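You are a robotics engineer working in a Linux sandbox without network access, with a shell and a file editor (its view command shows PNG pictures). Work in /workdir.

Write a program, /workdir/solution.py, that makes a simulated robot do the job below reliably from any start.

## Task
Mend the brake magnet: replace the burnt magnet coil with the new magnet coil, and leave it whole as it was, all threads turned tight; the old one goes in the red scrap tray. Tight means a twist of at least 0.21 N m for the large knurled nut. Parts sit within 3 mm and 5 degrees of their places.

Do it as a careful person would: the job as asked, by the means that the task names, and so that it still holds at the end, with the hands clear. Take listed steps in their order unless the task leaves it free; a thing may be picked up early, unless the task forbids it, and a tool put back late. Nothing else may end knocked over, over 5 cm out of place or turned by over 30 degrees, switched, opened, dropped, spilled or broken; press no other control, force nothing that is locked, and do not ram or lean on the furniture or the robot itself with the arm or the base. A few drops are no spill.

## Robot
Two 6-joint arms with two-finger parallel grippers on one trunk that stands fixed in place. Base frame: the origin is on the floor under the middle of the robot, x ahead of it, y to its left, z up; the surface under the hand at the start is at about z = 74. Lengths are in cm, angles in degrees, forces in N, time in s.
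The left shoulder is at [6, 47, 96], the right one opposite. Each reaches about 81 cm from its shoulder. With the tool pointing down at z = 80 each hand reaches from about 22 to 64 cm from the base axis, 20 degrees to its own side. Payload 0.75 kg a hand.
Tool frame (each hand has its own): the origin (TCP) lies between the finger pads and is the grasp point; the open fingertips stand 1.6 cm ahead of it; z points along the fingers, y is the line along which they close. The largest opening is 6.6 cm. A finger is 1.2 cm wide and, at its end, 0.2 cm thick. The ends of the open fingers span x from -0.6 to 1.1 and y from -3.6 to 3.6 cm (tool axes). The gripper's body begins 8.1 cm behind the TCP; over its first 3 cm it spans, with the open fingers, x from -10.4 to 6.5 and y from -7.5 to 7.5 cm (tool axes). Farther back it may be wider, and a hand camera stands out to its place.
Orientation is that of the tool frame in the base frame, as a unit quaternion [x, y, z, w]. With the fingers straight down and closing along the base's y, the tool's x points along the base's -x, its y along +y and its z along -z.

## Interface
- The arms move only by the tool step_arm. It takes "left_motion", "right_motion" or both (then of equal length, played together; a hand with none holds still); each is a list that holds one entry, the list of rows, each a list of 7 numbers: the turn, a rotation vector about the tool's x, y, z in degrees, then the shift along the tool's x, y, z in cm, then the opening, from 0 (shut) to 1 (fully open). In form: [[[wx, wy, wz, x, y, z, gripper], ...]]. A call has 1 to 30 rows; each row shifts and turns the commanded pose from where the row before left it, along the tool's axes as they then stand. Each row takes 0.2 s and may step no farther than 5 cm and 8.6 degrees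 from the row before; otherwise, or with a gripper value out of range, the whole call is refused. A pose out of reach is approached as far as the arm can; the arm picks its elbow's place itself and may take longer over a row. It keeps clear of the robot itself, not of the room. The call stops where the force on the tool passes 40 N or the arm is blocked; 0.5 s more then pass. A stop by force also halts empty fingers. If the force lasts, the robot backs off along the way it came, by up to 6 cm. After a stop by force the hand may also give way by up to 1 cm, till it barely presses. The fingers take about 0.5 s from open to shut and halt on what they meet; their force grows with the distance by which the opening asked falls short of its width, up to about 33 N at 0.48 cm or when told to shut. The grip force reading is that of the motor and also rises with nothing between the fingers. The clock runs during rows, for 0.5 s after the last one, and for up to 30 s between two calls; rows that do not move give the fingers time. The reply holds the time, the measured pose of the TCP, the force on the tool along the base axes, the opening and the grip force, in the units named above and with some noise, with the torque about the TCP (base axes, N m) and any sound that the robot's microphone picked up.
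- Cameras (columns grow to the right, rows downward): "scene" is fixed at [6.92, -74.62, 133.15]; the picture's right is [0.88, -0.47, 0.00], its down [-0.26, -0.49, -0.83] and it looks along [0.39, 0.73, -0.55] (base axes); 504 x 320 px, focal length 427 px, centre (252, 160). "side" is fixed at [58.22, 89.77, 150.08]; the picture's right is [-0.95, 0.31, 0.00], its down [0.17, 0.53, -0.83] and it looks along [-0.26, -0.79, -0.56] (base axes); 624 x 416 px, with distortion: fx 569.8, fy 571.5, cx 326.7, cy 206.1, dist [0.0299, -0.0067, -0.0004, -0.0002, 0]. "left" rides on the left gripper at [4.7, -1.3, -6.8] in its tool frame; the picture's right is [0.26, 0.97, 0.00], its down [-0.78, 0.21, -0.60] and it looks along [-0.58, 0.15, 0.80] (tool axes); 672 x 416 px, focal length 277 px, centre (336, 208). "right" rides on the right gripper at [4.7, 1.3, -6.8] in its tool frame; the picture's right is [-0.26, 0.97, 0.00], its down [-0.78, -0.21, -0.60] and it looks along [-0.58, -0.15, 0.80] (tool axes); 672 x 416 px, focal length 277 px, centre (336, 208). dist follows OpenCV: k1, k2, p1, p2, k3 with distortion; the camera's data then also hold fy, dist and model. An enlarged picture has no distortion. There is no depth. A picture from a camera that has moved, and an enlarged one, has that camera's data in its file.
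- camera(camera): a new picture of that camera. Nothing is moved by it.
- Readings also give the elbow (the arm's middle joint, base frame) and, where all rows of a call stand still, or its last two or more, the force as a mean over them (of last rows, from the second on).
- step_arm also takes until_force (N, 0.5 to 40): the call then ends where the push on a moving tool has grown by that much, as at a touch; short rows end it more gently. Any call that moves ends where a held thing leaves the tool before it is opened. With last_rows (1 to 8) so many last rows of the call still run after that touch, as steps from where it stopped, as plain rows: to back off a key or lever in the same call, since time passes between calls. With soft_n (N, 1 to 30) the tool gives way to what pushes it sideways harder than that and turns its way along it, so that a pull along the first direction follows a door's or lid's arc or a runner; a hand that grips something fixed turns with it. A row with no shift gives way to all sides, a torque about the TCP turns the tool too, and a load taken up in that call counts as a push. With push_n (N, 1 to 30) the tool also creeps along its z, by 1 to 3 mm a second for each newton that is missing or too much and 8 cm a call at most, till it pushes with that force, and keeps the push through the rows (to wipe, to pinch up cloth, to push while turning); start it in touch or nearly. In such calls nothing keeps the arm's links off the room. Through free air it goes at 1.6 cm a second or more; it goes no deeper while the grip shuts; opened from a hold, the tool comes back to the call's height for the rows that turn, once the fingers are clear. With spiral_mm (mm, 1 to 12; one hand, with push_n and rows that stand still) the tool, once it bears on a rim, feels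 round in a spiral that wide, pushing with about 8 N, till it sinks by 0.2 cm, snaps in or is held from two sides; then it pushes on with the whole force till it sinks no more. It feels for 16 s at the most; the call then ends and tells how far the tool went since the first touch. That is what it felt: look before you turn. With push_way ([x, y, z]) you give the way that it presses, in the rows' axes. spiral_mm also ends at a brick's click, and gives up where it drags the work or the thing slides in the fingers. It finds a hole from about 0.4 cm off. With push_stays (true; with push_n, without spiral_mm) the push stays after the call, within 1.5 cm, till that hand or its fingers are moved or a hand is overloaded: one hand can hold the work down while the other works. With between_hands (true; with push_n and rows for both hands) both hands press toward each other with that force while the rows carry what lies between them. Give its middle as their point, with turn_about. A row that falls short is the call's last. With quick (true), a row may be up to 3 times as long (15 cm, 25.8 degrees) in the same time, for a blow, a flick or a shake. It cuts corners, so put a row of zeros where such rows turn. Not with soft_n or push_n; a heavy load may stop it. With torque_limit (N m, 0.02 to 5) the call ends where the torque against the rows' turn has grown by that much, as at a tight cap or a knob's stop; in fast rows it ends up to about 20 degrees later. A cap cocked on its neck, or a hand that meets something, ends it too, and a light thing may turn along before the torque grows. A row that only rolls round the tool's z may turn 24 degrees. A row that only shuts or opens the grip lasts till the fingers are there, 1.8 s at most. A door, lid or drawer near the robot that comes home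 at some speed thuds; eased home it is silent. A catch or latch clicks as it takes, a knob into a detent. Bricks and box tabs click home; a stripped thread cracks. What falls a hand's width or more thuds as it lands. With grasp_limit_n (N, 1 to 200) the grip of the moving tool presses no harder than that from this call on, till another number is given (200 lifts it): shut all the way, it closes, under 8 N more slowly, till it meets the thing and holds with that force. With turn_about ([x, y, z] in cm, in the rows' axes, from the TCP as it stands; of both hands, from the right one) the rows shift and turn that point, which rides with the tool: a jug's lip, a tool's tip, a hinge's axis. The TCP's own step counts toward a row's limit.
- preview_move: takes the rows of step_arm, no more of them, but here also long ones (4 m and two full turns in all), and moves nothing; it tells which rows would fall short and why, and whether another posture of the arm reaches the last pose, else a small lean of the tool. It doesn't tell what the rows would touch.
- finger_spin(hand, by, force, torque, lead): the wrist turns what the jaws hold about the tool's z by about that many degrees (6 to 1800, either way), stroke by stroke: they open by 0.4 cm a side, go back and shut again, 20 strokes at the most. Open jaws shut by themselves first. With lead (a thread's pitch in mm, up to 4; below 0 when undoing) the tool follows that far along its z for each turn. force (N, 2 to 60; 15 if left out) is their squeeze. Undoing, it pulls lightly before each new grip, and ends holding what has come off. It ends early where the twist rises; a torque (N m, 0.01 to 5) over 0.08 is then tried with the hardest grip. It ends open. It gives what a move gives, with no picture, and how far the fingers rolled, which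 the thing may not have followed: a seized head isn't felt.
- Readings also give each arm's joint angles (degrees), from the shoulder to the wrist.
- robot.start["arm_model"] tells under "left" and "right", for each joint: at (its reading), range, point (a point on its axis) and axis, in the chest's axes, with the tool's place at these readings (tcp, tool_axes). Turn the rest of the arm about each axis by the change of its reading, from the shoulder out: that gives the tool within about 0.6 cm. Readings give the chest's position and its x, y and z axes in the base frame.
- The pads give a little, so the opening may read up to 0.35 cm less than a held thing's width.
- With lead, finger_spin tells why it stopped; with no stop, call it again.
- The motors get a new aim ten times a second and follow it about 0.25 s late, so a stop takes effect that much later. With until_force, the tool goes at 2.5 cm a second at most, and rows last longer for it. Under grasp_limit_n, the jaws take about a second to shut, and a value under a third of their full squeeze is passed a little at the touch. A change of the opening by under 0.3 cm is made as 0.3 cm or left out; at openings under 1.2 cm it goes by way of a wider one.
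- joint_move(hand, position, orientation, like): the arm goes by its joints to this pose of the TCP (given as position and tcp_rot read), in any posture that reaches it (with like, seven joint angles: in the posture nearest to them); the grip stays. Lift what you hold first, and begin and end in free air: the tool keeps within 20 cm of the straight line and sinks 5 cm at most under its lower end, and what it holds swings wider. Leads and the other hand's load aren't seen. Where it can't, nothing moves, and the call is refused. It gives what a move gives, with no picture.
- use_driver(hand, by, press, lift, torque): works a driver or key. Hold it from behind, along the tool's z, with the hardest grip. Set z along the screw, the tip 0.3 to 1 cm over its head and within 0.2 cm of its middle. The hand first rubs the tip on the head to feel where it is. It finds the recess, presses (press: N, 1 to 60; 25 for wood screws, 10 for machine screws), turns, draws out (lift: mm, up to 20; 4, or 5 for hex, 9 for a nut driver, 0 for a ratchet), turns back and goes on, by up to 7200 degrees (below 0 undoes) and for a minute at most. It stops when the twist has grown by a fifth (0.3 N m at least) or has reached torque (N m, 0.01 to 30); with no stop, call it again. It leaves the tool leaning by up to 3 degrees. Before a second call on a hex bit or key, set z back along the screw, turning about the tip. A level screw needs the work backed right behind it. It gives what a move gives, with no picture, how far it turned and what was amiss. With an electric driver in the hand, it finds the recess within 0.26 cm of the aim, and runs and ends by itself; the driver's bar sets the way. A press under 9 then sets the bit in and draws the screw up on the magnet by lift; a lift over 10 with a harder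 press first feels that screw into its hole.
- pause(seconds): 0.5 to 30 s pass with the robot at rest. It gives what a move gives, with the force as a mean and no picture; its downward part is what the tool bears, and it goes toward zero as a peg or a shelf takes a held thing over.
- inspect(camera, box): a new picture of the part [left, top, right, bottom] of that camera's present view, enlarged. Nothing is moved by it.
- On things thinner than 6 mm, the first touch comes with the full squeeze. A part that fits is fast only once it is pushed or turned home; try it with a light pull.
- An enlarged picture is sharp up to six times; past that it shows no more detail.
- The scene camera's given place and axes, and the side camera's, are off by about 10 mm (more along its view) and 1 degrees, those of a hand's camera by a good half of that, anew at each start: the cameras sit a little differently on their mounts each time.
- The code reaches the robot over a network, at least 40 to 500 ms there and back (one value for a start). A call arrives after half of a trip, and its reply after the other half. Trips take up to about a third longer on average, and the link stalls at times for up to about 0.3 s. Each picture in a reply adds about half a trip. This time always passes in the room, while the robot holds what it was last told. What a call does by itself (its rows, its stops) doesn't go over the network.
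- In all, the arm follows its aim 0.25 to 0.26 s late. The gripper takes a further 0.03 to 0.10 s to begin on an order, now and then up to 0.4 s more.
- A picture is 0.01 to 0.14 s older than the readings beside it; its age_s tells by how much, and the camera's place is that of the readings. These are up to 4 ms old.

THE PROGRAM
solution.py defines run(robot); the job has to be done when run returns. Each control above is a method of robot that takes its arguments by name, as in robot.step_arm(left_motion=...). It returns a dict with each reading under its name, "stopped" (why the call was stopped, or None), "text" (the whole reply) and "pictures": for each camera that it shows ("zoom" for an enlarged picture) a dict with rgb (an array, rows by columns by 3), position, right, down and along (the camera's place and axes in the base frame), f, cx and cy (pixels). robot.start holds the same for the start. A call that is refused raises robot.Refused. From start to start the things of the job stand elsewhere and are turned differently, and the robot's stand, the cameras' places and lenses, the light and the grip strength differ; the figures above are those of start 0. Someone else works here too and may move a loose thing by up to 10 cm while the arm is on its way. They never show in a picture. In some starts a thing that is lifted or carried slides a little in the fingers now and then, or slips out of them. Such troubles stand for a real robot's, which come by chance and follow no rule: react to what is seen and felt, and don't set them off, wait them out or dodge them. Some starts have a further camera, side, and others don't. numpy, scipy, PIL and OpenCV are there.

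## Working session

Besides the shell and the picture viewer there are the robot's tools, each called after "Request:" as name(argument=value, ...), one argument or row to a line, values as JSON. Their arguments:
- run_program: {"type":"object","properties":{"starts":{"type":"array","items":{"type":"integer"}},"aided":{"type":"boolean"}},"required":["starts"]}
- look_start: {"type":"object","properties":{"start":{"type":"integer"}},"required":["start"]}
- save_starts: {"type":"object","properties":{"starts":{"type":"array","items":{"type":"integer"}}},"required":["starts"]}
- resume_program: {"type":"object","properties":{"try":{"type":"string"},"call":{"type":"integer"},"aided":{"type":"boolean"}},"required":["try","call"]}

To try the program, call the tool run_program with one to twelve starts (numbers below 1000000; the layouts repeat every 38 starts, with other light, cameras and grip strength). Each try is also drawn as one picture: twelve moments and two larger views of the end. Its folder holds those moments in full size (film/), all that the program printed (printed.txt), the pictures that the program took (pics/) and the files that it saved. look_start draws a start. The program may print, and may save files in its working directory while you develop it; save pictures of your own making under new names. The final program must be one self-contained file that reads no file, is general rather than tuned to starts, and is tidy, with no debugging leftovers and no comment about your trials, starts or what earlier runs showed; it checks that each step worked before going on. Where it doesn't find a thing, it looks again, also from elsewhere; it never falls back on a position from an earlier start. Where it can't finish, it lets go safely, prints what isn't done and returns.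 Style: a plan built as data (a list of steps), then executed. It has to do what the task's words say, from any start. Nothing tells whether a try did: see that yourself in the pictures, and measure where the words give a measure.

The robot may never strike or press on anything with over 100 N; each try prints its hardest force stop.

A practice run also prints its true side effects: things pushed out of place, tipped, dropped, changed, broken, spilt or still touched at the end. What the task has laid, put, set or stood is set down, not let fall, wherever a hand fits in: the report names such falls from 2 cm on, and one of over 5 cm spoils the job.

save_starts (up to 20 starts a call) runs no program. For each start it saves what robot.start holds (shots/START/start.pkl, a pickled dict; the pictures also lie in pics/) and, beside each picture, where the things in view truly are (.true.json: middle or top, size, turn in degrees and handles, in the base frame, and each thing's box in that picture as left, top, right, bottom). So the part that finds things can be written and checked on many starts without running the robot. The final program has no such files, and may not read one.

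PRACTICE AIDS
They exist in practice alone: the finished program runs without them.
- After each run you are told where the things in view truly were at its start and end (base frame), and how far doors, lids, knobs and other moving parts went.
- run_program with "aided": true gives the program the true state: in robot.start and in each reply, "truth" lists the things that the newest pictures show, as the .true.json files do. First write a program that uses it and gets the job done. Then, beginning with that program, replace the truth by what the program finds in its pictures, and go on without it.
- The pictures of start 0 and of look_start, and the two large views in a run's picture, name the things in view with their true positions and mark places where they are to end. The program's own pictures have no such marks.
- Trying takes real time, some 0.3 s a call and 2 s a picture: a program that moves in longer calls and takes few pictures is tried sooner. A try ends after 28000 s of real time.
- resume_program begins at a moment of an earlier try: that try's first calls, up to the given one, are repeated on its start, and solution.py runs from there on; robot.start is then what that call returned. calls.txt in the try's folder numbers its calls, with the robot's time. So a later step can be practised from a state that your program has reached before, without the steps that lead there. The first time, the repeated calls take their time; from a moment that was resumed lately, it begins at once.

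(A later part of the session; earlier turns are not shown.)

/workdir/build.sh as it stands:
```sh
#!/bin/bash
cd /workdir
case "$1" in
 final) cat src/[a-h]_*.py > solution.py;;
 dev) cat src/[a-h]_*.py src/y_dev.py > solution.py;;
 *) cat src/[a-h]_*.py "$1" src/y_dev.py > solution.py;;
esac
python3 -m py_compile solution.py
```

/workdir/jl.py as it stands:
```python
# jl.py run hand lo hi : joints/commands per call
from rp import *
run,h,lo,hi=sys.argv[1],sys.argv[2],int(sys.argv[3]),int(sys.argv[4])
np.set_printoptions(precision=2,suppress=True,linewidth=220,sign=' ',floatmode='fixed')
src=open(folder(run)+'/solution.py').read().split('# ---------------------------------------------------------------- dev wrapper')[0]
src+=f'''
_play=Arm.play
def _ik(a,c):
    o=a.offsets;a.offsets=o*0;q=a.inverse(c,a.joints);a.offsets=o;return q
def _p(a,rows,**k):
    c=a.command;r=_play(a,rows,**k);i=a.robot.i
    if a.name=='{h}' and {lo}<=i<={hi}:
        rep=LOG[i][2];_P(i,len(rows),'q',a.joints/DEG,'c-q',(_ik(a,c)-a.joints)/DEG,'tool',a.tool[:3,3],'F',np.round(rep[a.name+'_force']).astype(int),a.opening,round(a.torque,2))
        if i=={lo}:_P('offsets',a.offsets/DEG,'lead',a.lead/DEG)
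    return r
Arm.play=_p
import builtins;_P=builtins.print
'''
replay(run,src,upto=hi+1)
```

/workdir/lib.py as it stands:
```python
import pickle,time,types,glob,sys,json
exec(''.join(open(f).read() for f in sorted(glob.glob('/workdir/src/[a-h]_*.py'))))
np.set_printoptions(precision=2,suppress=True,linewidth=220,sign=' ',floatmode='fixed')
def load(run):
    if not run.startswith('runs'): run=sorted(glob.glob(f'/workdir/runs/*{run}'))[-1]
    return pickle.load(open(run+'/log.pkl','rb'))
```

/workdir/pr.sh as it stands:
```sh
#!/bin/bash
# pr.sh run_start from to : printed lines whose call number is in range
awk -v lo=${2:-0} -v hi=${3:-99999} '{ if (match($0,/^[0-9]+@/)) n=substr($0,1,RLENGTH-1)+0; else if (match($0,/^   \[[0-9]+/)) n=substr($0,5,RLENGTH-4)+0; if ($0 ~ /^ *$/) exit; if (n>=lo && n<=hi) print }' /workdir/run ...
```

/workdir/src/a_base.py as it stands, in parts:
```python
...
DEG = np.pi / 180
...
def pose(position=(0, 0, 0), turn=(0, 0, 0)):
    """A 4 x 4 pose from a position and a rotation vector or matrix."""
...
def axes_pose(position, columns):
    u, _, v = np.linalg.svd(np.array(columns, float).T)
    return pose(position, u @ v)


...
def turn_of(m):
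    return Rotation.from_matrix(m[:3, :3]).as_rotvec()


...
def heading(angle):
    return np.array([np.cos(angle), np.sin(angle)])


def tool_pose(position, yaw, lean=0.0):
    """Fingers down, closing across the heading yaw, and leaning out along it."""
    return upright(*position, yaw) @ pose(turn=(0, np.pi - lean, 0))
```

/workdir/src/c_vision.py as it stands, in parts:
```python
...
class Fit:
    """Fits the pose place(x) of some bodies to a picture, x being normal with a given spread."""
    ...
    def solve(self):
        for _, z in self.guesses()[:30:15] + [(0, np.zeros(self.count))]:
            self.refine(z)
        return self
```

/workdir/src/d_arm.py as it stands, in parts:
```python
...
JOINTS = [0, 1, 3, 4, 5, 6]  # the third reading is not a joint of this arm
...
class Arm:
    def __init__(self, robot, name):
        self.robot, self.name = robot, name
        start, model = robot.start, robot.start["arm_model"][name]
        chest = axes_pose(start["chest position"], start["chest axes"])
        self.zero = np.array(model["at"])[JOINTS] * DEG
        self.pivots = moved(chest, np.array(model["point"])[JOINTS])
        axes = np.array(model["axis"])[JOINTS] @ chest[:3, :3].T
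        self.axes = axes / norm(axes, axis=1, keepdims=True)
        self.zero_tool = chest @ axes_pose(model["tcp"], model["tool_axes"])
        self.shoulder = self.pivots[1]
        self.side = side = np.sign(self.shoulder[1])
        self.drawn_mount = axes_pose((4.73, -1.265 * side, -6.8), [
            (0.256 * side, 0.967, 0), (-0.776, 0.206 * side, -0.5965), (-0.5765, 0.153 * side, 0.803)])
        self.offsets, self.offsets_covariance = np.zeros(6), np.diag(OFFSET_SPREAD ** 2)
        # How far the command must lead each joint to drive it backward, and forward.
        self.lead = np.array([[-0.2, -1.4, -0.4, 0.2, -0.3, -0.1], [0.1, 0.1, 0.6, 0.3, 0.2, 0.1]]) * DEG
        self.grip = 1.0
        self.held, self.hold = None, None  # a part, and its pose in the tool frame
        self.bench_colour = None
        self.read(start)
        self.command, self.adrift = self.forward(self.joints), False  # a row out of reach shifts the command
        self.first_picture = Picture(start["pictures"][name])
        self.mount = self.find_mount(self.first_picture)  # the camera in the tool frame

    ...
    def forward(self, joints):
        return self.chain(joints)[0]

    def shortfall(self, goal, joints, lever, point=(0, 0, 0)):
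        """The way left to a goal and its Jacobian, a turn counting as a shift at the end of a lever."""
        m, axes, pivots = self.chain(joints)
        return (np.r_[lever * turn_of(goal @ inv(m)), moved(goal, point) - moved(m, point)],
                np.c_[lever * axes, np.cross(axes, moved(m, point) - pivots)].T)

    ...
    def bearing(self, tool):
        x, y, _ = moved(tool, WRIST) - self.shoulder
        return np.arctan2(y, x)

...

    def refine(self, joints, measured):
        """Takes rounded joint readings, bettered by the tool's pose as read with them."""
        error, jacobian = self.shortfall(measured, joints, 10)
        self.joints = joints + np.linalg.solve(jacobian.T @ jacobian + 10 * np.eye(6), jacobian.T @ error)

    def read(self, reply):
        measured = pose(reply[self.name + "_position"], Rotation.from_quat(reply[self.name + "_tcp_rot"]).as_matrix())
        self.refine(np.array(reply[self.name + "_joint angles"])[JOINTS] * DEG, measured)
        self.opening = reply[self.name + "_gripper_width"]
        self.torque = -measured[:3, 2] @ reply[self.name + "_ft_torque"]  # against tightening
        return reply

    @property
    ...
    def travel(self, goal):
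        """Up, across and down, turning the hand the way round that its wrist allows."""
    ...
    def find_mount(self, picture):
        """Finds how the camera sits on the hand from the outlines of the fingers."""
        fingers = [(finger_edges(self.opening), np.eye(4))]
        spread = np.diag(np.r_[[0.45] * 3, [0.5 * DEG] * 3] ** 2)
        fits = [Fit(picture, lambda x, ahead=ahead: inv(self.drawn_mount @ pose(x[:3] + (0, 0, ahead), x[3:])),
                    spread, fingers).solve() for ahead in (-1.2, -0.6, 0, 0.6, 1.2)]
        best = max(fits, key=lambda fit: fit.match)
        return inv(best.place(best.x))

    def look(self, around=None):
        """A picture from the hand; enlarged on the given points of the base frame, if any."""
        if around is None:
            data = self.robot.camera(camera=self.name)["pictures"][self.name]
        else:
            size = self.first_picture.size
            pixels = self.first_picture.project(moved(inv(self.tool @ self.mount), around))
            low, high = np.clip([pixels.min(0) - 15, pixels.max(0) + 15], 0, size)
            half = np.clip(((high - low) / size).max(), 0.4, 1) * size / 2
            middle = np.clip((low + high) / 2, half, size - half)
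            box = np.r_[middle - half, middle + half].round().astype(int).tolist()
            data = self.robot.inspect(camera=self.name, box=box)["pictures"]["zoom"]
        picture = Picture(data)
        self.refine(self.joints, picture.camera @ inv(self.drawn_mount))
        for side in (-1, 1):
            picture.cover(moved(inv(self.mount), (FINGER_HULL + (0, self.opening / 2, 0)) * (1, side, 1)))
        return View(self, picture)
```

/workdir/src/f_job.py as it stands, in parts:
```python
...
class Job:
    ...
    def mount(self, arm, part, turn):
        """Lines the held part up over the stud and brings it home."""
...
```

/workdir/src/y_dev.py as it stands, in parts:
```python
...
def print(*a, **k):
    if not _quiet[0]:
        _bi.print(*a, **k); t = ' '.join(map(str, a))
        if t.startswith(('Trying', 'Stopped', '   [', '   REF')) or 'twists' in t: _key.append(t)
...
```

View /workdir/v/a.png

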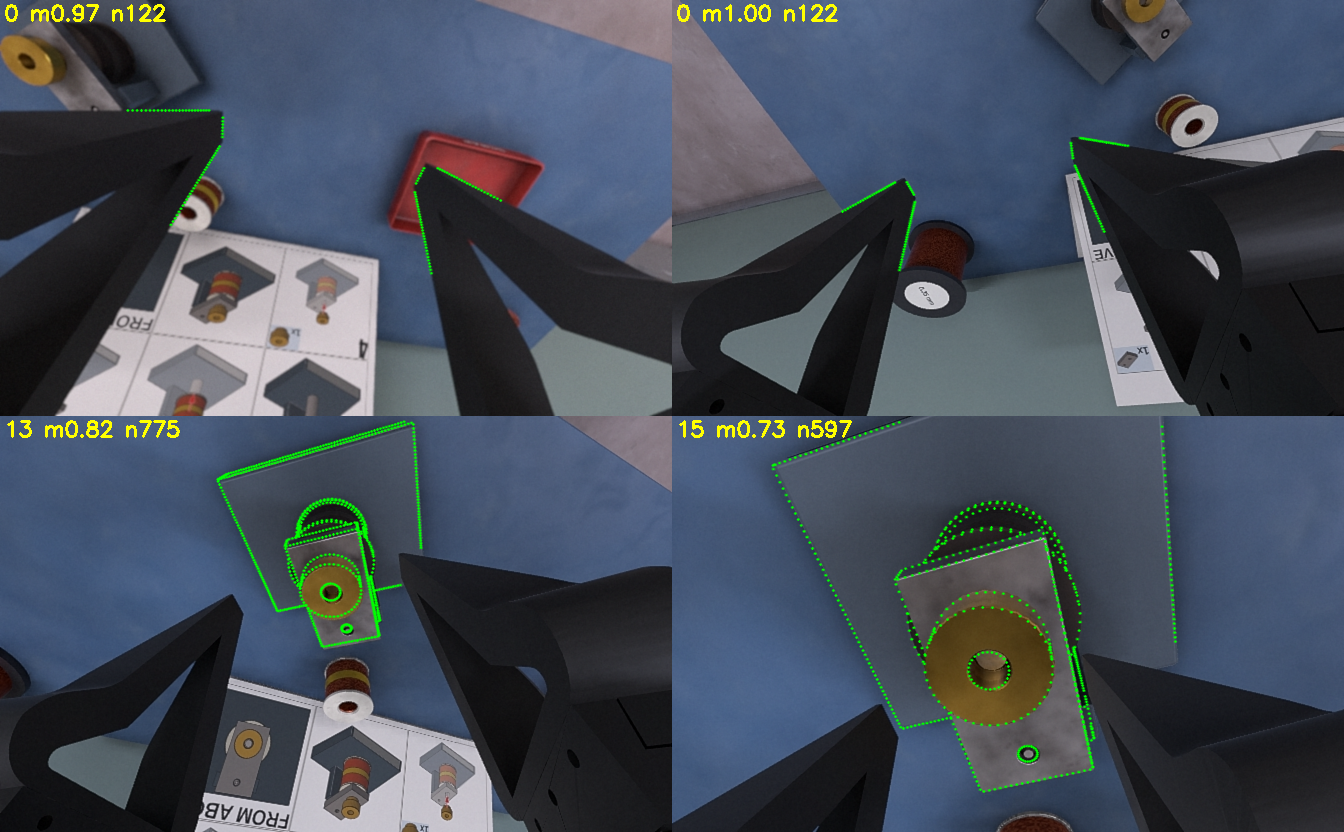

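```bash
cd /workdir && python3 - <<'EOF'
from lib import *
for s in range(38):
    st=pickle.load(open(f'shots/{s}/start.pkl','rb'))
    class R: start=st
    out=[]
    for n in ('left','right'):
        a=Arm(R,n); p=a.first_picture
        m=inv(a.command)@p.camera
        d=inv(a.drawn_mount)@a.mount
        out.append(f"{p.f:.0f} {m[:3,3]} {norm(turn_of(inv(a.drawn_mount)@m))/DEG:.1f} est {a.mount[:3,3]-a.drawn_mount[:3,3]} {turn_of(d)/DEG}")
    if s in (0,3,6,9,35) or 1: print(s,*out,sep=' | ')
EOF
```

```text
0 | 277 [ 4.75 -1.20 -6.80] 0.2 est [ 0.92  0.49 -0.46] [ 0.30  0.12 -0.63] | 277 [ 4.81  1.35 -6.82] 0.2 est [ 0.81  0.01 -0.59] [ 0.12 -0.21 -0.02]
1 | 277 [ 4.80 -1.23 -6.80] 0.1 est [ 1.24 -0.52 -0.62] [-0.02  0.10 -0.11] | 277 [ 4.84  1.27 -6.77] 0.1 est [ 0.84  0.38 -1.05] [ 0.02  0.22  0.04]
2 | 277 [ 4.69 -1.26 -6.83] 0.1 est [ 1.15 -0.26 -0.25] [ 0.08  0.24 -0.38] | 277 [ 4.66  1.33 -6.80] 0.1 est [ 0.16 -0.07  0.33] [ 0.24 -0.10 -0.52]
3 | 277 [ 4.81 -1.24 -6.84] 0.1 est [ 0.21  0.04  0.63] [-0.11  0.00 -0.22] | 277 [ 4.82  1.27 -6.78] 0.1 est [ 0.67  0.05 -0.91] [ 0.08  0.20  0.46]
4 | 277 [ 4.72 -1.31 -6.82] 0.1 est [-0.78 -0.47  0.46] [-0.32 -0.18  0.35] | 277 [ 4.69  1.20 -6.77] 0.1 est [-0.38 -0.46  0.38] [-0.53  0.09 -0.13]
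5 | 277 [ 4.72 -1.21 -6.79] 0.2 est [ 0.41 -0.31 -0.49] [ 0.15 -0.00 -0.03] | 277 [ 4.80  1.33 -6.78] 0.1 est [ 0.90  0.35 -0.30] [ 0.04 -0.08  0.41]
6 | 277 [ 4.69 -1.29 -6.82] 0.1 est [-0.48  0.49  0.08] [ 0.02  0.29 -0.04] | 277 [ 4.12  1.16 -6.08] 0.1 est [ 0.59  0.84 -1.18] [-0.19  0.19 -0.08]
7 | 277 [ 4.67 -1.29 -6.78] 0.1 est [-0.04 -0.11 -0.42] [-0.21  0.04 -0.22] | 277 [ 4.66  1.34 -6.81] 0.1 est [ 0.13  0.64 -0.12] [-0.16  0.47 -0.22]
8 | 277 [ 4.70 -1.30 -6.82] 0.1 est [ 0.64  0.07  0.21] [-0.12  0.37  0.17] | 277 [ 4.66  1.26 -6.83] 0.0 est [-0.67 -0.29  0.27] [-0.23 -0.04  0.26]
9 | 277 [ 4.75 -1.31 -6.81] 0.2 est [-0.11  0.22  0.32] [-0.00  0.10 -0.29] | 277 [ 4.69  1.19 -6.79] 0.2 est [ 0.53  0.36 -0.39] [-0.08  0.15  0.13]
10 | 277 [ 4.75 -1.32 -6.82] 0.1 est [-0.26  0.20  0.05] [-0.33  0.40  0.07] | 277 [ 4.73  1.19 -6.79] 0.2 est [ 0.68 -0.40  0.31] [-0.09 -0.19 -0.25]
11 | 277 [ 4.73 -1.22 -6.78] 0.1 est [-0.64  0.15  0.33] [-0.07  0.38 -0.20] | 277 [ 4.81  1.34 -6.80] 0.1 est [ 0.82  0.33 -0.13] [ 0.04  0.22 -0.00]
12 | 277 [ 4.84 -1.29 -6.82] 0.1 est [ 0.19  0.22 -0.44] [-0.36 -0.05  0.26] | 277 [ 4.78  1.16 -6.81] 0.1 est [-0.44 -0.33  1.29] [-0.27 -0.12  0.30]
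13 | 277 [ 4.69 -1.30 -6.78] 0.1 est [-0.22  0.16  0.37] [-0.33  0.19  0.21] | 277 [ 4.65  1.29 -6.79] 0.1 est [ 0.07 -0.20 -0.50] [ 0.21  0.01  0.29]
14 | 277 [ 4.77 -1.20 -6.80] 0.2 est [ 0.09 -0.03 -1.14] [-0.28  0.07  0.02] | 277 [ 4.81  1.26 -6.81] 0.2 est [-0.43 -0.11  0.75] [-0.25  0.01  0.30]
15 | 277 [ 4.72 -1.19 -6.82] 0.1 est [ 0.12  0.47  0.08] [-0.16  0.31 -0.52] | 277 [ 4.79  1.35 -6.81] 0.1 est [ 0.21 -0.33 -0.36] [-0.18 -0.30 -0.04]
16 | 277 [ 4.76 -1.21 -6.79] 0.2 est [ 0.28  0.26 -0.16] [-0.12 -0.05  0.17] | 277 [ 4.81  1.32 -6.81] 0.1 est [ 0.09 -0.29 -0.20] [-0.01 -0.25  0.01]
17 | 277 [ 4.77 -1.30 -6.80] 0.1 est [ 0.47  0.12 -0.37] [-0.20  0.16 -0.20] | 277 [ 4.77  1.19 -6.80] 0.1 est [ 0.61 -0.11 -0.25] [-0.43 -0.05  0.04]
18 | 277 [ 4.73 -1.25 -6.79] 0.1 est [ 0.55 -0.52 -0.87] [ 0.08 -0.11  0.23] | 277 [ 4.69  1.30 -6.80] 0.1 est [ 1.07 -0.35 -0.37] [-0.07 -0.21 -0.05]
19 | 277 [ 4.77 -1.30 -6.80] 0.1 est [ 0.91  0.04 -0.12] [ 0.32  0.10 -0.13] | 277 [ 4.75  1.16 -6.79] 0.2 est [ 0.63  0.10  0.54] [ 0.01 -0.01 -0.01]
20 | 277 [ 4.81 -1.19 -6.80] 0.0 est [ 0.72  0.23 -0.16] [ 0.07  0.12 -0.17] | 277 [ 4.84  1.33 -6.83] 0.1 est [ 0.45  0.23 -0.56] [-0.18 -0.03 -0.04]
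21 | 277 [ 4.84 -1.29 -6.81] 0.1 est [ 0.57 -0.38 -0.32] [ 0.10 -0.00 -0.34] | 277 [ 4.80  1.18 -6.80] 0.0 est [-0.13 -0.10  0.39] [ 0.34 -0.07  0.17]
22 | 277 [ 4.68 -1.30 -6.80] 0.1 est [ 0.00  0.04  0.28] [-0.34 -0.03  0.79] | 277 [ 4.69  1.28 -6.81] 0.1 est [-0.61 -0.57  1.23] [ 0.10 -0.06  0.78]
23 | 277 [ 4.73 -1.20 -6.81] 0.0 est [-0.69  0.91  0.39] [-0.24  0.42 -0.49] | 277 [ 4.78  1.36 -6.79] 0.0 est [-0.14  0.12 -0.15] [-0.11 -0.25 -0.04]
24 | 277 [ 4.69 -1.26 -6.79] 0.1 est [ 0.18 -0.10  0.67] [ 0.06 -0.12 -0.38] | 277 [ 4.70  1.28 -6.81] 0.1 est [ 0.85 -0.08 -0.30] [-0.01 -0.04 -0.11]
25 | 277 [ 4.69 -1.30 -6.83] 0.1 est [ 0.20 -0.10 -0.21] [ 0.07  0.28 -0.14] | 277 [ 4.66  1.29 -6.79] 0.1 est [ 0.20 -0.17 -0.86] [ 0.21 -0.20 -0.06]
26 | 277 [ 4.70 -1.23 -6.78] 0.1 est [-0.35  0.30  0.00] [ 0.02  0.18 -0.32] | 277 [ 4.77  1.33 -6.80] 0.1 est [-0.81 -0.67  1.24] [-0.10 -0.17 -0.07]
27 | 277 [ 4.82 -1.27 -6.82] 0.1 est [ 0.20 -0.26  0.89] [ 0.18  0.02  0.16] | 277 [ 4.76  1.16 -6.83] 0.1 est [-0.26 -0.51 -0.10] [-0.27 -0.27  0.12]
28 | 277 [ 4.72 -1.29 -6.81] 0.1 est [ 0.37  0.26 -0.46] [ 0.03  0.28 -0.08] | 277 [ 4.69  1.23 -6.81] 0.1 est [ 0.46  0.19 -0.40] [-0.17 -0.06 -0.11]
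29 | 277 [ 4.73 -1.34 -6.82] 0.1 est [-0.12 -0.24 -0.06] [-0.17  0.06 -0.22] | 277 [ 4.68  1.22 -6.80] 0.2 est [-0.15  0.43 -0.17] [-0.22  0.32  0.05]
30 | 277 [ 4.78 -1.24 -6.79] 0.1 est [ 0.69 -0.34 -1.04] [ 0.06  0.04 -0.44] | 277 [ 4.80  1.26 -6.80] 0.0 est [-0.82 -0.24  0.57] [-0.45  0.03 -0.37]
31 | 277 [ 4.82 -1.21 -6.80] 0.1 est [ 0.25  0.57 -0.05] [-0.18  0.26  0.07] | 277 [ 4.85  1.26 -6.80] 0.1 est [ 0.50  0.04 -0.78] [ 0.20  0.15  0.27]
32 | 277 [ 4.68 -1.25 -6.79] 0.2 est [ 0.23  0.25 -0.57] [-0.01 -0.24  0.43] | 277 [ 4.69  1.31 -6.82] 0.2 est [-0.31 -0.49  0.35] [-0.03 -0.17  0.25]
33 | 277 [ 4.74 -1.31 -6.81] 0.2 est [ 0.14  0.54 -0.24] [-0.09  0.27 -0.43] | 277 [ 4.73  1.20 -6.79] 0.0 est [-0.52 -0.93  0.11] [-0.47 -0.30 -0.26]
34 | 277 [ 4.70 -1.28 -6.84] 0.1 est [-0.52 -0.47  1.20] [-0.24 -0.17 -0.46] | 277 [ 4.67  1.32 -6.82] 0.1 est [ 0.23  0.45 -0.36] [-0.04 -0.10 -0.49]
35 | 277 [ 4.72 -1.30 -6.83] 0.1 est [-0.53 -0.20  1.05] [-0.01  0.02  0.14] | 277 [ 4.65  1.28 -6.84] 0.1 est [ 0.52  0.20 -0.01] [ 0.20  0.06  0.14]
36 | 277 [ 4.69 -1.27 -6.81] 0.1 est [ 0.27  0.78  1.53] [ 0.02  0.08 -0.04] | 277 [ 4.65  1.28 -6.80] 0.1 est [ 0.81  0.10 -0.62] [-0.03 -0.15 -0.32]
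37 | 277 [ 4.79 -1.22 -6.79] 0.1 est [ 0.81 -0.49 -0.81] [ 0.06  0.04 -0.27] | 277 [ 4.84  1.31 -6.82] 0.1 est [ 0.47 -0.22 -0.42] [-0.34  0.01  0.39]
```

```bash
cd /workdir && python3 - <<'EOF'
from lib import *
np.set_printoptions(precision=3)
for run in ('018_start6','018_start0','018_start35'):
    log=load(run); last=log[0][2]; k=0
    for i,(n,a,r) in enumerate(log):
        if 'right_position' in r: last=r
        for key,d in r.get('pictures',{}).items():
            if key=='right' or (key=='zoom' and a['camera']=='right'):
                T=pose(last['right_position'],Rotation.from_quat(last['right_tcp_rot']).as_matrix())
                C=axes_pose(d['position'],[d[q] for q in ('right','down','along')])
                m=inv(T)@C; k+=1
                if k<8: print(run,i,n,'right_position' in r,m[:3,3],turn_of(m)/DEG,d['position'],last['right_position'],d.get('age_s'))
EOF
```

```text
018_start6 0 start True [ 4.121  1.160 -6.080] [-25.767 -33.423 100.853] [ 36.510 -29.420 110.490] [40.55, -30.6, 104.36] 0.033
018_start6 4 camera False [ 4.138  1.142 -6.037] [-25.792 -33.375 100.808] [ 22.770 -32.840 112.310] [26.98, -33.91, 106.31] 0.047
018_start6 9 camera False [ 4.051  1.161 -6.051] [-25.722 -33.400 100.805] [ 27.280  -7.940 114.320] [31.68, -9.06, 108.51] 0.05
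018_start6 11 camera False [ 4.112  1.070 -6.041] [-25.751 -33.460 100.819] [ 32.560 -22.850 101.760] [36.46, -20.96, 95.78] 0.043
018_start6 13 camera False [ 4.108  1.071 -6.044] [-25.654 -33.455 100.808] [ 32.650 -21.100  94.740] [36.54, -19.35, 88.71] 0.046
018_start6 15 inspect False [ 4.079  1.055 -6.038] [-25.661 -33.457 100.757] [ 34.660 -19.610  92.890] [38.51, -17.94, 86.84] 0.02
018_start6 34 camera False [ 4.264  1.200 -6.026] [-25.640 -33.315 100.793] [ 43.230 -16.980 102.400] [40.16, -20.24, 96.41] 0.033
018_start0 0 start True [ 4.807  1.354 -6.824] [-25.482 -33.473 100.811] [ 35.080 -22.790 109.480] [39.81, -24.18, 102.61] 0.047
018_start0 4 camera False [ 4.848  1.312 -6.794] [-25.627 -33.439 100.703] [ 22.130 -32.690 113.000] [27.03, -33.93, 106.23] 0.032
018_start0 9 camera False [ 4.791  1.347 -6.794] [-25.457 -33.464 100.771] [ 26.700  -7.980 115.030] [31.89, -9.3, 108.53] 0.046
018_start0 11 camera False [ 4.733  1.354 -6.817] [-25.600 -33.298 100.747] [ 29.350 -11.400 102.400] [33.08, -8.71, 95.36] 0.041
018_start0 13 camera False [ 4.724  1.400 -6.829] [-25.416 -33.233 100.736] [31.940 -9.750 95.890] [35.71, -7.3, 88.77] 0.045
018_start0 15 inspect False [ 4.744  1.379 -6.799] [-25.539 -33.304 100.810] [33.110 -8.480 94.400] [36.9, -6.03, 87.31] 0.051
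018_start0 45 inspect False [ 4.758  1.354 -6.817] [-25.560 -33.344 100.788] [ 31.160 -25.160  86.450] [35.16, -22.9, 79.39] 0.037
018_start35 0 start True [ 4.646  1.284 -6.843] [-25.652 -33.459 100.825] [ 27.220 -14.000 111.070] [31.83, -15.32, 104.21] 0.133
018_start35 4 camera False [ 4.618  1.252 -6.813] [-25.753 -33.416 100.886] [ 22.220 -32.660 113.070] [26.89, -33.84, 106.28] 0.128
018_start35 9 camera False [ 4.646  1.233 -6.801] [-25.919 -33.448 100.798] [ 26.780  -8.070 115.070] [31.76, -9.25, 108.5] 0.115
018_start35 11 camera False [ 4.692  1.187 -6.806] [-25.688 -33.455 100.815] [ 40.620  -9.540 102.060] [44.76, -6.99, 95.27] 0.129
018_start35 13 camera False [ 4.696  1.184 -6.780] [-25.663 -33.572 100.685] [42.930 -7.350 95.430] [46.81, -4.25, 88.74] 0.126
018_start35 15 inspect False [ 4.698  1.167 -6.809] [-25.632 -33.479 100.824] [43.380 -7.180 94.990] [47.43, -3.92, 88.45] 0.108
018_start35 62 inspect False [ 4.673  1.194 -6.816] [-25.684 -33.451 100.824] [ 39.710 -22.260  86.170] [44.34, -20.83, 79.37] 0.108
```

```bash
cd /workdir && ./pr.sh 018_start9 12 260 170 | grep -v "confirm .* 1 m0.[6-9]\|lower True"
```

```text
12@31 spot magnet frame True [42.84 -2.87] 32.2 T[42.6, -3.1, 78.7] -62.0 0
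12@31 spot scrap tray True [ 38.67  32.98] -177.9 T[39.5, 32.0, 75.5] -90.0 0
12@31 confirm scrap tray r 0 m0.00/0.00/0 [ 39.91  32.76] -178.8 T[39.5, 32.0, 75.5] -90.0 0
12@31 spot new coil True [ 36.47  14.33] -0.0 T[36.8, 14.3, 76.5] -33.0 0
12@31 confirm new coil r 0 m0.00/0.00/0 [ 37.02  14.49] -0.0 T[36.8, 14.3, 76.5] -33.0 0
Done: look over the bench
12@31 plan ===== knurled nut > bench right lean 0 turn 15 [ 39. -20.]
44@132 comes_off True z 87.21
47@140 check_hold m0.58/0.58/73 [ 0.14 -0.    2.06] [-0.14 -0.    0.04] [ 0.09 -0.2   0.  ] rel [-12.01 -12.86   3.62] tilt 0.4 yaw 15.9 T[38.1, -20.4, 78.6] 77.0 0
Done: take off the nut
53@149 plan ===== yoke plate > bench right lean 7 turn 0 [ 48. -26.]
64@169 check_hold m0.67/0.67/179 [ 1.39 -0.01  1.9 ] [ 0.05 -0.01 -0.12] [-0.16  0.01  0.5 ] rel [ -7.12 -22.51   3.46] tilt 0.6 yaw -73.6 T[48.1, -27.4, 78.0] -136.0 0
Done: take off the yoke plate
70@178 plan ===== burnt coil > bench right lean 7 turn 25 [ 33.   6.]
83@201 settle 0.5 miss [-0.17 -0.17 -0.68]
85@205 check_hold m0.55/0.55/203 [ 0.37 -0.02  4.36] [ 0.17 -0.02 -0.07] [-0.66 -2.51 -0.01] rel [-4.16 12.62  3.06] tilt 2.2 yaw 90.9 T[32.9, 5.9, 79.5] 4.0 0
92@215 confirm burnt coil r 1 m0.59/0.59/222 [ 33.06   6.  ] 119.8 T[33.0, 5.9, 76.5] 4.0 0
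92@215 plan ===== burnt coil > scrap tray left lean 0 turn 165 
   [104 step_arm t=239.2] stopped in row 5 (left hand): the held thing left the tool; the commanded pose is now the  []
Trying again, because the left arm was stopped
108@245 spot burnt coil True [ 31.22   5.49] 0.0 T[31.8, 6.0, 76.5] -4.0 0
108@245 plan ===== burnt coil > scrap tray left lean 0 turn 195 
118@266 check_hold m0.66/0.66/191 [-0.09 -0.01  4.34] [ 0.09 -0.01 -0.04] [ 0.07 -0.74  0.  ] rel [ 13.59  33.65  10.14] tilt 1.0 yaw -58.4 T[38.5, 33.7, 86.5] 134.0 1
120@270 check_hold m0.59/0.59/192 [-0.09 -0.02  4.33] [-0.01 -0.    0.01] [-0.01  0.04  0.  ] rel [ 13.54  31.56   3.53] tilt 0.8 yaw -57.9 T[39.3, 31.9, 79.9] 135.0 1
Done: put the burnt coil in the scrap tray
127@279 plan ===== new coil > bench left lean 0 turn 300 [ 35.  11.]
131@287 confirm new coil l 0 m0.00/0.00/0 [ 36.4   13.71] -0.0 T[29.5, 13.5, 76.5] -29.0 0
Trying again, because the new coil is not where it was
134@292 spot new coil True [ 29.01  12.79] -0.0 T[29.5, 13.5, 76.5] -29.0 0
134@292 plan ===== new coil > magnet frame right lean 14 turn 75 
   [146 step_arm t=314.9] stopped in row 2 (right hand): the force on the tool passed its limit at 40 N (the reading ['stops so far: 1, the hardest at 40 N']
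146@315 !! settle the right arm was stopped
Trying again, because the right arm was stopped
   [147 step_arm t=316.9] stopped in row 3 (right hand): the force on the tool passed its limit at 40 N (the reading ['stops so far: 2, the hardest at 40 N']
Trying again, because the right arm was stopped
   [148 step_arm t=318.9] stopped in row 3 (right hand): the force on the tool passed its limit at 40 N (the reading ['stops so far: 3, the hardest at 40 N']
Trying again, because the right arm was stopped
   [149 step_arm t=320.8] stopped in row 3 (right hand): the force on the tool passed its limit at 40 N (the reading ['stops so far: 4, the hardest at 40 N']
Trying again, because the right arm was stopped
   [150 step_arm t=322.8] stopped in row 4 (right hand): the force on the tool passed its limit at 40 N (the reading ['stops so far: 5, the hardest at 40 N']
Trying again, because the right arm was stopped
   [151 step_arm t=324.8] stopped in row 4 (right hand): the force on the tool passed its limit at 40 N (the reading ['stops so far: 6, the hardest at 40 N']
Trying again, because the right arm was stopped
   [152 step_arm t=326.8] stopped in row 4 (right hand): the force on the tool passed its limit at 40 N (the reading ['stops so far: 7, the hardest at 40 N']
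Trying again, because the right arm was stopped
   [153 step_arm t=328.7] stopped in row 4 (right hand): the force on the tool passed its limit at 40 N (the reading ['stops so far: 8, the hardest at 40 N']
Trying again, because the right arm was stopped
155@334 check_hold m0.44/0.44/201 [ 0.2  -0.04  4.43] [ 0.87 -0.04 -0.05] [ -0.57 -14.51  -0.07] rel [-22.63 -18.44   3.26] tilt 14.9 yaw 61.2 T[31.4, -31.1, 79.9] -16.0 
161@343 settle 0.3 miss [-0.73 -0.51 -0.23]
165@348 plan ===== new coil > magnet frame right lean 7 turn 285 
179@372 check_hold m0.62/0.62/208 [ 0.59  0.01  4.46] [-0.04  0.01 -0.2 ] [-0.21 -1.53 -0.  ] rel [-1.63 -1.15 13.13] tilt 1.2 yaw 24.1 T[41.9, -4.9, 89.7] 22.0 1
183@377 check_hold m0.60/0.60/207 [ 0.57  0.    4.46] [ 0.02 -0.01  0.  ] [-0.05 -0.46 -0.  ] rel [ 0.13 -0.17 10.14] tilt 0.6 yaw 24.9 T[42.8, -3.1, 86.6] 22.0 1
189@385 settle 0.05 miss [-0.15 -0.26 -0.24]
197@397 confirm magnet frame r 1 m0.54/0.54/501 [42.62 -3.06] 29.3 T[42.6, -3.1, 78.7] -62.0 0
197@397 check_seat m0.75/0.75/222 [-0.02 -0.03  0.13] [-0.23  0.25 -0.  ] T[42.6, -3.2, 78.7] 23.0 0
Done: fit the new coil
197@397 plan ===== yoke plate > magnet frame right lean 7 turn 0 
199@402 confirm yoke plate r 1 m1.00/1.00/230 [ 47.41 -26.18] -44.8 T[48.3, -27.4, 74.5] -136.0 0
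209@419 check_hold m0.93/0.93/181 [ 1.51  0.    1.94] [-0.06  0.   -0.17] [-0.11 -0.24 -0.14] rel [-1.84 -0.31 12.86] tilt 1.3 yaw -0.8 T[42.6, -3.6, 87.3] -63.0 2
212@423 check_hold m0.77/0.77/180 [ 1.51  0.    1.93] [-0.   -0.    0.01] [-0.2   0.15 -0.  ] rel [-0.1  -0.06 10.3 ] tilt 0.7 yaw 0.0 T[43.9, -2.5, 84.7] -62.0 1
218@432 settle 0.05 miss [ 0.04 -0.07 -0.1 ]
229@456 check_seat m0.74/0.74/234 [-0.02  0.02  0.11] [ 0.56  0.19 -0.05] T[44.0, -2.4, 81.8] -62.0 0
Done: refit the yoke plate
229@456 plan ===== knurled nut > magnet frame right lean 0 turn 0 
242@477 check_hold m0.84/0.84/73 [-0.02 -0.01  2.26] [ 0.02 -0.01 -0.16] [ 0.14  3.79 -0.  ] rel [-1.36 -0.84 13.03] tilt 4.0 yaw 14.6 T[41.9, -4.5, 88.1] 78.0 5
246@484 check_hold m0.77/0.77/74 [ 0.08  0.    2.43] [-0.09  0.01 -0.17] [ 0.06  4.15 -0.  ] rel [ 0.24 -0.22  9.98] tilt 4.3 yaw 176.4 T[42.9, -3.3, 84.9] -120.0 5
247@487 settle 0.05 miss [-0.04 -0.06 -0.11]
251@494 comes_off False z 85.29
```

```bash
cd /workdir && python3 jl.py 018_start9 right 139 156 | cut -c1-200;  python3 jl.py 018_start9 left 99 106 | cut -c1-200; python3 - <<'EOF'
from lib import *
log=load('018_start9')
for i in (104,146,147): print(i,log[i][2]['stopped'], np.array(log[i][1][[k for k in log[i][1] if 'motion' in k][0]][0])[:5])
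print(log[104][2]['text'][-500:])
EOF
```

```text
140 2 q [67.58 66.56 27.52  3.04 71.62 -9.72] c-q [ 0.43 -4.27  5.42  0.14 -3.15 -0.38] tool [ 29.55  13.63  80.93] F [ 8 20 -3] 6.6 0.03
141 2 q [67.81 66.09 27.96  2.64 71.48 -9.59] c-q [ 0.30 -4.32  5.51  0.18 -3.14 -0.63] tool [ 29.43  13.69  81.21] F [ 8 18 -3] 6.6 -0.05
142 3 q [67.76 68.39 28.87  2.75 68.91 -9.71] c-q [-0.05 -2.46  5.12  0.32 -3.02 -0.72] tool [ 29.41  13.55  78.27] F [ -7 -14   1] 6.6 0.01
143 2 q [67.78 68.46 28.73  2.81 68.90 -9.86] c-q [-0.07 -2.53  5.26  0.25 -3.00 -0.57] tool [ 29.38  13.60  78.28] F [ -6 -14   1] 4.93 -0.02
144 8 q [67.76 68.09 28.30  2.87 71.06 -9.85] c-q [ 0.16 -5.80  4.92  0.16 -2.69 -0.51] tool [ 29.21  13.19  78.77] F [ 10  27 -11] 4.91 0.05
145 2 q [67.76 68.05 28.44  2.87 70.99 -9.85] c-q [ 0.16 -5.75  5.63  0.08 -3.64 -0.37] tool [ 29.20  13.17  78.74] F [ 11  27 -10] 4.91 0.02
146 2 q [67.76 67.72 29.87  2.74 70.19 -9.95] c-q [ 0.16 -5.95  4.56  0.17 -3.22 -0.23] tool [ 29.18  12.96  78.31] F [ -7 -16  -2] 4.91 -0.04
147 22 q [ 67.74  65.38  34.44   2.84  69.50 -10.09] c-q [-44.70 -57.86 101.68  20.68 -36.78 -77.45] tool [ 28.81  12.09  78.27] F [ -6 -18  -1] 4.91 0.02
148 22 q [ 67.72  63.89  37.26   2.88  69.84 -10.39] c-q [-44.68 -56.36  98.86  20.64 -37.11 -77.14] tool [ 28.50  11.27  78.26] F [ 1  1 -1] 4.91 0.03
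149 22 q [ 67.72  62.83  39.12   2.87  71.15 -10.64] c-q [-44.68 -55.30  97.01  20.65 -38.43 -76.90] tool [ 28.14  10.39  78.28] F [-4 -8 -1] 4.9 0.0
150 22 q [ 67.75  62.62  39.28   2.80  74.00 -10.54] c-q [-44.71 -55.10  96.84  20.72 -41.27 -77.00] tool [ 27.76   9.47  78.30] F [ -5 -10  -2] 4.9 0.01
151 22 q [ 67.73  61.98  40.61   2.78  75.68 -10.79] c-q [-44.69 -54.45  95.51  20.74 -42.96 -76.75] tool [ 27.41   8.54  78.23] F [ -4 -12  -2] 4.9 0.01
152 21 q [ 67.68  61.59  41.38   2.83  77.39 -10.82] c-q [-44.64 -54.06  94.74  20.69 -44.66 -76.72] tool [ 27.14   7.76  78.22] F [ 2  3  0] 4.9 -0.04
153 21 q [ 67.69  60.71  42.69   2.82  79.81 -10.77] c-q [-44.64 -53.19  93.43  20.70 -47.09 -76.77] tool [ 26.69   6.66  78.46] F [ 2  5 -2] 4.9 -0.01
154 22 q [ 22.95   7.20 136.05  25.20  33.31 -89.33] c-q [ 0.09  0.32  0.07 -1.68 -0.58  1.79] tool [ 31.95 -30.83  81.64] F [ 0  0  0] 4.9 0.06
156 3 q [ 31.30  14.44 129.34   2.06  36.46 -62.36] c-q [ 0.13  0.41 -0.57 -1.43  0.51  1.45] tool [ 32.68 -30.14  79.37] F [-6 -4 -3] 4.9 -0.02
99 3 q [ 57.54  40.60  83.32  -1.08  55.09 -15.38] c-q [-0.06  0.23  0.86  0.24 -0.57 -0.29] tool [ 32.23   5.38  78.24] F [ 1 -1  3] 6.6 0.04
offsets [ 0.29  0.47 -1.05  0.83  1.76 -1.98] lead [[-0.20 -1.46 -0.01 -0.00 -0.55 -0.09]
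 [ 0.11  0.23  0.99  0.19  0.07  0.12]]
100 2 q [ 57.42  40.62  83.25  -0.80  54.84 -15.65] c-q [-0.32 -0.63 -0.12  0.24 -0.01 -0.15] tool [ 32.31   5.27  78.26] F [-3  4  0] 6.6 -0.04
101 2 q [ 57.34  40.66  83.09  -0.62  54.99 -15.76] c-q [-0.23 -0.68  0.04  0.06 -0.16 -0.04] tool [ 32.35   5.25  78.29] F [-3  6 -1] 4.96 0.02
102 6 q [ 57.36  39.24  82.71  -0.55  57.53 -15.80] c-q [-0.18 -2.14 -0.15  0.12  0.05  0.01] tool [ 32.19   5.42  79.69] F [  2  -2 -10] 4.96 0.01
103 2 q [ 57.35  39.22  82.44  -0.60  57.72 -15.70] c-q [-0.17 -2.12  0.12  0.12 -0.45  0.02] tool [ 32.27   5.34  79.83] F [ 3 -5 -9] 4.96 0.02
104 16 q [ 56.66  27.78  78.06  -0.55  72.55 -14.83] c-q [-34.63 -20.58  38.44  -0.09 -16.98  10.33] tool [ 32.37   6.24  91.75] F [-5  9  0] 0.0 -0.02
105 2 q [ 56.73  27.82  78.03  -0.71  72.50 -14.85] c-q [-0.07 -0.04  0.03  0.16  0.06  0.03] tool [ 32.38   6.21  91.73] F [-5  9 -1] 6.6 0.0
106 6 q [ 56.75  25.26  71.36  -0.71  81.34 -14.79] c-q [-0.18 -1.48 -0.46  0.18  0.53 -0.12] tool [ 32.34   6.24  97.31] F [-1 -1 -5] 6.6 -0.01
104 stopped in row 5 (left hand): the held thing left the tool; the commanded pose is now the measured one [[ 0.04  0.16 -0.05 -0.02  0.02 -2.74  0.00]
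 [ 0.04  0.16 -0.05 -0.01  0.02 -2.74  0.00]
 [ 0.04  0.16 -0.05 -0.00  0.02 -2.74  0.00]
 [ 0.04  0.16 -0.05  0.00  0.02 -2.74  0.00]
 [-0.07  0.09 -4.64  2.61  1.39  0.08  0.00]]
146 stopped in row 2 (right hand): the force on the tool passed its limit at 40 N (the readings are from after the stop); the commanded pose is now the measured one [[ 0.13 -0.52  0.00 -0.21 -0.03 -0.35  0.00]
 [ 0.00  0.00  0.00  0.00  0.00  0.00  0.00]]
147 stopped in row 3 (right hand): the force on the tool passed its limit at 40 N (the readings are from after the stop); the commanded pose is now the measured one [[ 0.19 -1.40 -0.16 -0.63  0.08 -3.10  0.00]
 [ 0.19 -1.40 -0.16 -0.70  0.07 -3.09  0.00]
 [ 0.19 -1.40 -0.16 -0.78  0.06 -3.07  0.00]
 [ 0.19 -1.40 -0.16 -0.85  0.04 -3.05  0.00]
 [ 0.19 -1.40 -0.16 -0.93  0.03 -3.03  0.00]]
, 1.0, 0.019, 0.001]
right_force: [0.4, 0.1, 0.2]
right_ft_torque: [0.0, 0.12, -0.01]
right_gripper_width: 6.6
right_gripper_force: 0.1
right_joint angles: [31.5, -24.5, 0.0, 115.1, 1.9, 88.3, 29.3]
right_elbow: [0.0, -50.72, 125.8]
left joints allow a turn about the tool's z of: [160.0, -190.0]
chest position: [-0.02, -0.01, 96.0]
chest axes: [[1.0, 0.0, 0.0], [0.0, 1.0, 0.0], [0.0, 0.0, 1.0]]
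stopped in row 5 (left hand): the held thing left the tool; the commanded pose is now the measured one
```

```bash
cd /workdir && python3 jl.py 018_start9 right 132 140 | cut -c1-200; python3 - <<'EOF'
from lib import *
def show(run,i,prev):
    log=load(run)
    class R: start=log[0][2]
    a=Arm(R,'right'); a.read(log[prev][2]); c=a.forward(a.joints); q=a.joints
    rows=np.array(log[i][1]['right_motion'][0])
    print(run,i,'dt',log[i][2]['time']-[e[2]['time'] for e in log[:i] if 'time' in e[2]][-1])
    for r in rows:
        c=c@pose(r[3:6],r[:3]*DEG)
        for _ in range(30):
            e,J=a.shortfall(c,q,10); q=q+np.linalg.solve(J.T@J+.05*np.eye(6),J.T@e)
        print(r[:6],q/DEG)
    a.read(log[i][2]);print(a.joints/DEG, [l for l in log[i][2]['text'].split('\n') if not l.startswith(('left','right','chest'))])
show('017_start35',10,8)
EOF
```

```text
136 17 q [67.59 52.45 36.80  2.87 75.74 -9.69] c-q [ 0.11 -2.10  4.18  0.33 -2.56 -0.63] tool [ 28.83  11.69  90.67] F [ 3  6  3] 6.6 -0.02
138 5 q [67.59 66.95 25.41  2.57 72.21 -9.71] c-q [ 0.32 -2.84  5.82  0.24 -3.32 -0.37] tool [ 29.87  14.02  81.71] F [ 3  5  2] 6.6 0.01
140 2 q [67.58 66.56 27.52  3.04 71.62 -9.72] c-q [ 0.43 -4.27  5.42  0.14 -3.15 -0.38] tool [ 29.55  13.63  80.93] F [ 8 20 -3] 6.6 0.03
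017_start35 10 dt 9.200000000000001
[-0.60 -0.20  0.15  0.09 -0.26 -0.68] [ 56.54  18.63  58.42  -2.09 100.16  56.31]
[-0.19  0.32 -6.10 -1.59  0.29  1.97] [54.83 20.76 58.78 -1.62 97.66 48.66]
[-0.19  0.32 -6.10 -1.62  0.11  1.96] [53.22 23.23 58.51 -1.18 95.51 41.04]
[-0.19  0.32 -6.10 -1.63 -0.07  1.95] [51.69 26.04 57.61 -0.77 93.73 33.49]
[-0.19  0.32 -6.10 -1.63 -0.25  1.94] [50.26 29.18 56.03 -0.39 92.34 25.99]
[ 0.57  0.77 -6.06 -1.48 -0.47  1.83] [49.14 32.99 52.97 -0.59 92.51 18.81]
[ 0.57  0.77 -6.06 -1.44 -0.60  1.82] [48.12 37.14 49.14 -0.92 93.07 11.71]
[ 0.57  0.77 -6.06 -1.40 -0.73  1.81] [47.19 41.73 44.33 -1.37 94.13  4.69]
[ 0.57  0.77 -6.06 -1.34 -0.86  1.80] [46.35 46.96 38.10 -1.94 95.88 -2.29]
[-0.03 -0.51 -0.05  0.05  0.15 -0.47] [46.50 46.23 38.57 -1.89 95.65 -2.19]
[ 0.00  0.00  0.00  0.00  0.00  0.00] [46.50 46.23 38.57 -1.89 95.65 -2.19]
[46.52 47.77 35.62 -1.68 97.15 -1.90] ['time: 24.8']
```

```bash
cd /workdir && python3 - <<'EOF'
p='src/d_arm.py'; s=open(p).read()
a=s.index('        self.side = side'); b=s.index('        self.offsets, self.offsets_covariance')
s=s[:a]+'''        self.side = np.sign(self.shoulder[1])
'''+s[b:]
s=s.replace('''        self.refine(self.joints, picture.camera @ inv(self.drawn_mount))
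''','')
a=s.index('    def refine(self, joints, measured)'); b=s.index('        self.opening = reply')
s=s[:a]+'''    def read(self, reply):
        """Takes the joint readings, which are rounded, and betters them by the tool's pose."""
        measured = pose(reply[self.name + "_position"], Rotation.from_quat(reply[self.name + "_tcp_rot"]).as_matrix())
        joints = np.array(reply[self.name + "_joint angles"])[JOINTS] * DEG
        error, jacobian = self.shortfall(measured, joints, 10)
        self.joints = joints + np.linalg.solve(jacobian.T @ jacobian + 10 * np.eye(6), jacobian.T @ error)
'''+s[b:]
s=s.replace('''        fits = [Fit(picture, lambda x, ahead=ahead: inv(self.drawn_mount @ pose(x[:3] + (0, 0, ahead), x[3:])),
                    spread, fingers).solve() for ahead in (-1.2, -0.6, 0, 0.6, 1.2)]
''','''        given = inv(self.tool) @ picture.camera
        fits = [Fit(picture, lambda x, ahead=ahead: inv(given @ pose(x[:3] + (0, 0, ahead), x[3:])),
                    spread, fingers).solve() for ahead in np.linspace(-2.4, 2.4, 9)]
''')
open(p,'w').write(s)
EOF
cat > exp/e19.py <<'EOF'

def run(robot):
    a = Arm(robot, 'right')
    def show(tag):
        m = a.forward(a.joints); b = a.bearing(m); d = m[:3, 3] - a.command[:3, 3]
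        print(tag, 'elbow %.1f' % (a.joints[2] / DEG), 'radial %.2f side %.2f z %.2f' % (d[:2] @ heading(b), d[:2] @ heading(b + np.pi / 2), d[2]))
    def at(dist, bearing, z=91, yaw=None):
        return tool_pose((*(a.shoulder[:2] + np.sqrt(dist ** 2 - (z - 76) ** 2) * heading(bearing * DEG)), z), (bearing if yaw is None else yaw) * DEG)
    def go(g, tag, pace=3.5): a.go(g, pace=pace, learn=False); show(tag)
    go(at(35, 30, 104, 0), 'near')
    for pace in (3.5, 1.0, 3.5):
        go(at(57.5, 60), f'far {pace}', pace)
        go(at(56.5, 60), ' back1', .5); go(at(57.5, 60), ' out', .5)
        go(at(35, 30, 104, 0), f'near {pace}', pace)
        go(at(37, 30, 104, 0), ' out', .5)
    for k in range(2):
        a.lead[:] = 0
        a.travel(at(57.5, 60)); show('travel far')
        a.travel(at(35, 30, 104, 0)); show('travel near')
    go(at(57.5, 60), 'far', 1.)
    for k in range(2):
        go(at(57.5, 30), 'swing'); go(at(57.5, 60), 'swing')
EOF
./build.sh exp/e19.py
```

```text
(no output)
```

Request:
run_program(
  starts=[9],
  aided=true,
)

```text
start 9: the program ran to its end; ended at 92 s after 28 calls; force stops 0; side effects: none; picture: runs/019_start9/film.png
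truly, at the start (base frame, cm): brake magnet frame middle [42.6, -3.1, 78.7], turned -62.0 degrees; new magnet coil middle [36.8, 14.3, 76.5], turned -33.0 degrees; yoke plate middle [44.0, -2.4, 81.8], turned -62.0 degrees; large knurled nut middle [42.6, -3.1, 83.4], turned -62.0 degrees; burnt magnet coil middle [42.6, -3.1, 78.7], turned -62.0 degrees; scrap top [39.5, 32.0, 74.4], turned -90.0 degrees; red scrap tray middle [39.5, 32.0, 75.5], turned -90.0 degrees; leaflet middle [62.7, 2.7, 87.3], turned -89.0 degrees
truly, at the end (base frame, cm): brake magnet frame middle [42.6, -3.1, 78.7], turned -62.0 degrees; new magnet coil middle [36.8, 14.3, 76.5], turned -33.0 degrees; yoke plate middle [44.0, -2.4, 81.8], turned -62.0 degrees; large knurled nut middle [42.6, -3.1, 83.4], turned -62.0 degrees; burnt magnet coil middle [42.6, -3.1, 78.7], turned -62.0 degrees; scrap top [39.5, 32.0, 74.4], turned -90.0 degrees; leaflet middle [62.7, 2.7, 87.3], turned -89.0 degrees; red scrap tray middle [39.5, 32.0, 75.5], turned -90.0 degrees
```

```bash
cd /workdir && ./pr.sh 019_start9
```

```text
near elbow 121.1 radial 0.12 side 0.18 z 0.14
far 3.5 elbow 47.5 radial -0.03 side 0.12 z 0.16
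 back1 elbow 53.7 radial -0.02 side 0.08 z -1.11
 out elbow 47.7 radial -0.03 side -0.21 z 0.14
near 3.5 elbow 121.3 radial 0.14 side 0.05 z 0.07
 out elbow 116.4 radial -0.45 side -0.04 z -0.12
far 1.0 elbow 48.1 radial -0.15 side -0.20 z 0.16
 back1 elbow 53.4 radial -0.04 side -0.17 z -1.12
 out elbow 47.3 radial -0.04 side -0.17 z 0.16
near 1.0 elbow 121.4 radial 0.04 side 0.26 z 0.06
 out elbow 116.7 radial -0.64 side 0.04 z -0.03
far 3.5 elbow 47.4 radial 0.04 side -0.19 z 0.22
 back1 elbow 53.2 radial 0.02 side -0.23 z -1.12
 out elbow 47.8 radial -0.06 side -0.23 z 0.22
near 3.5 elbow 121.8 radial -0.16 side 0.05 z -0.02
 out elbow 116.7 radial -0.54 side -0.06 z -0.19
travel far elbow 47.4 radial 0.01 side -0.24 z 0.10
travel near elbow 120.9 radial -0.17 side -0.07 z 0.15
travel far elbow 48.7 radial -0.17 side -0.20 z 0.13
travel near elbow 120.8 radial 0.07 side 0.03 z 0.03
far elbow 47.4 radial 0.11 side -0.27 z 0.14
swing elbow 49.4 radial -0.21 side -0.35 z 0.00
swing elbow 48.0 radial 0.06 side -0.11 z 0.09
swing elbow 49.3 radial -0.23 side -0.26 z -0.02
swing elbow 49.1 radial -0.19 side 0.08 z -0.03
```

```bash
cd /workdir && cat > exp/e20.py <<'EOF'

def run(robot):
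    a = Arm(robot, 'right'); print(a.shoulder)
    def show(tag):
        m = a.forward(a.joints); b = a.bearing(m); d = m[:3, 3] - a.command[:3, 3]
        print(tag, 'elbow %.1f' % (a.joints[2] / DEG), 'radial %.2f side %.2f z %.2f' % (d[:2] @ heading(b), d[:2] @ heading(b + np.pi / 2), d[2]))
    def at(e, bearing, z=91, yaw=None):
        dist = 60.6 * np.cos(e * DEG / 2)
        return tool_pose((*(a.shoulder[:2] + np.sqrt(dist ** 2 - (z + 20 - a.shoulder[2]) ** 2) * heading(bearing * DEG)), z), (bearing if yaw is None else yaw) * DEG)
    def go(g, tag, pace=3.5): a.go(g, pace=pace, learn=False); show(tag)
    a.lead[:] = 0
    go(at(100, 30, 104, 0), 'near')
    for e, pace in ((40, 3.5), (35, 1.0), (35, 3.5), (30, 1.0), (30, 3.5)):
        go(at(e, 60), f'far {e} {pace}', pace)
        go(at(48, 60), ' back', .5); go(at(e, 60), ' out', .5)
        go(at(100, 30, 104, 0), f'near {pace}', pace)
    go(at(35, 60), 'far', 1.)
    for k in range(2):
        go(at(35, 30), 'swing'); go(at(35, 60), 'swing')
    go(at(35, 60, 100), 'up'); go(at(35, 60, 91), 'down')
EOF
./build.sh exp/e20.py
```

```text
(no output)
```

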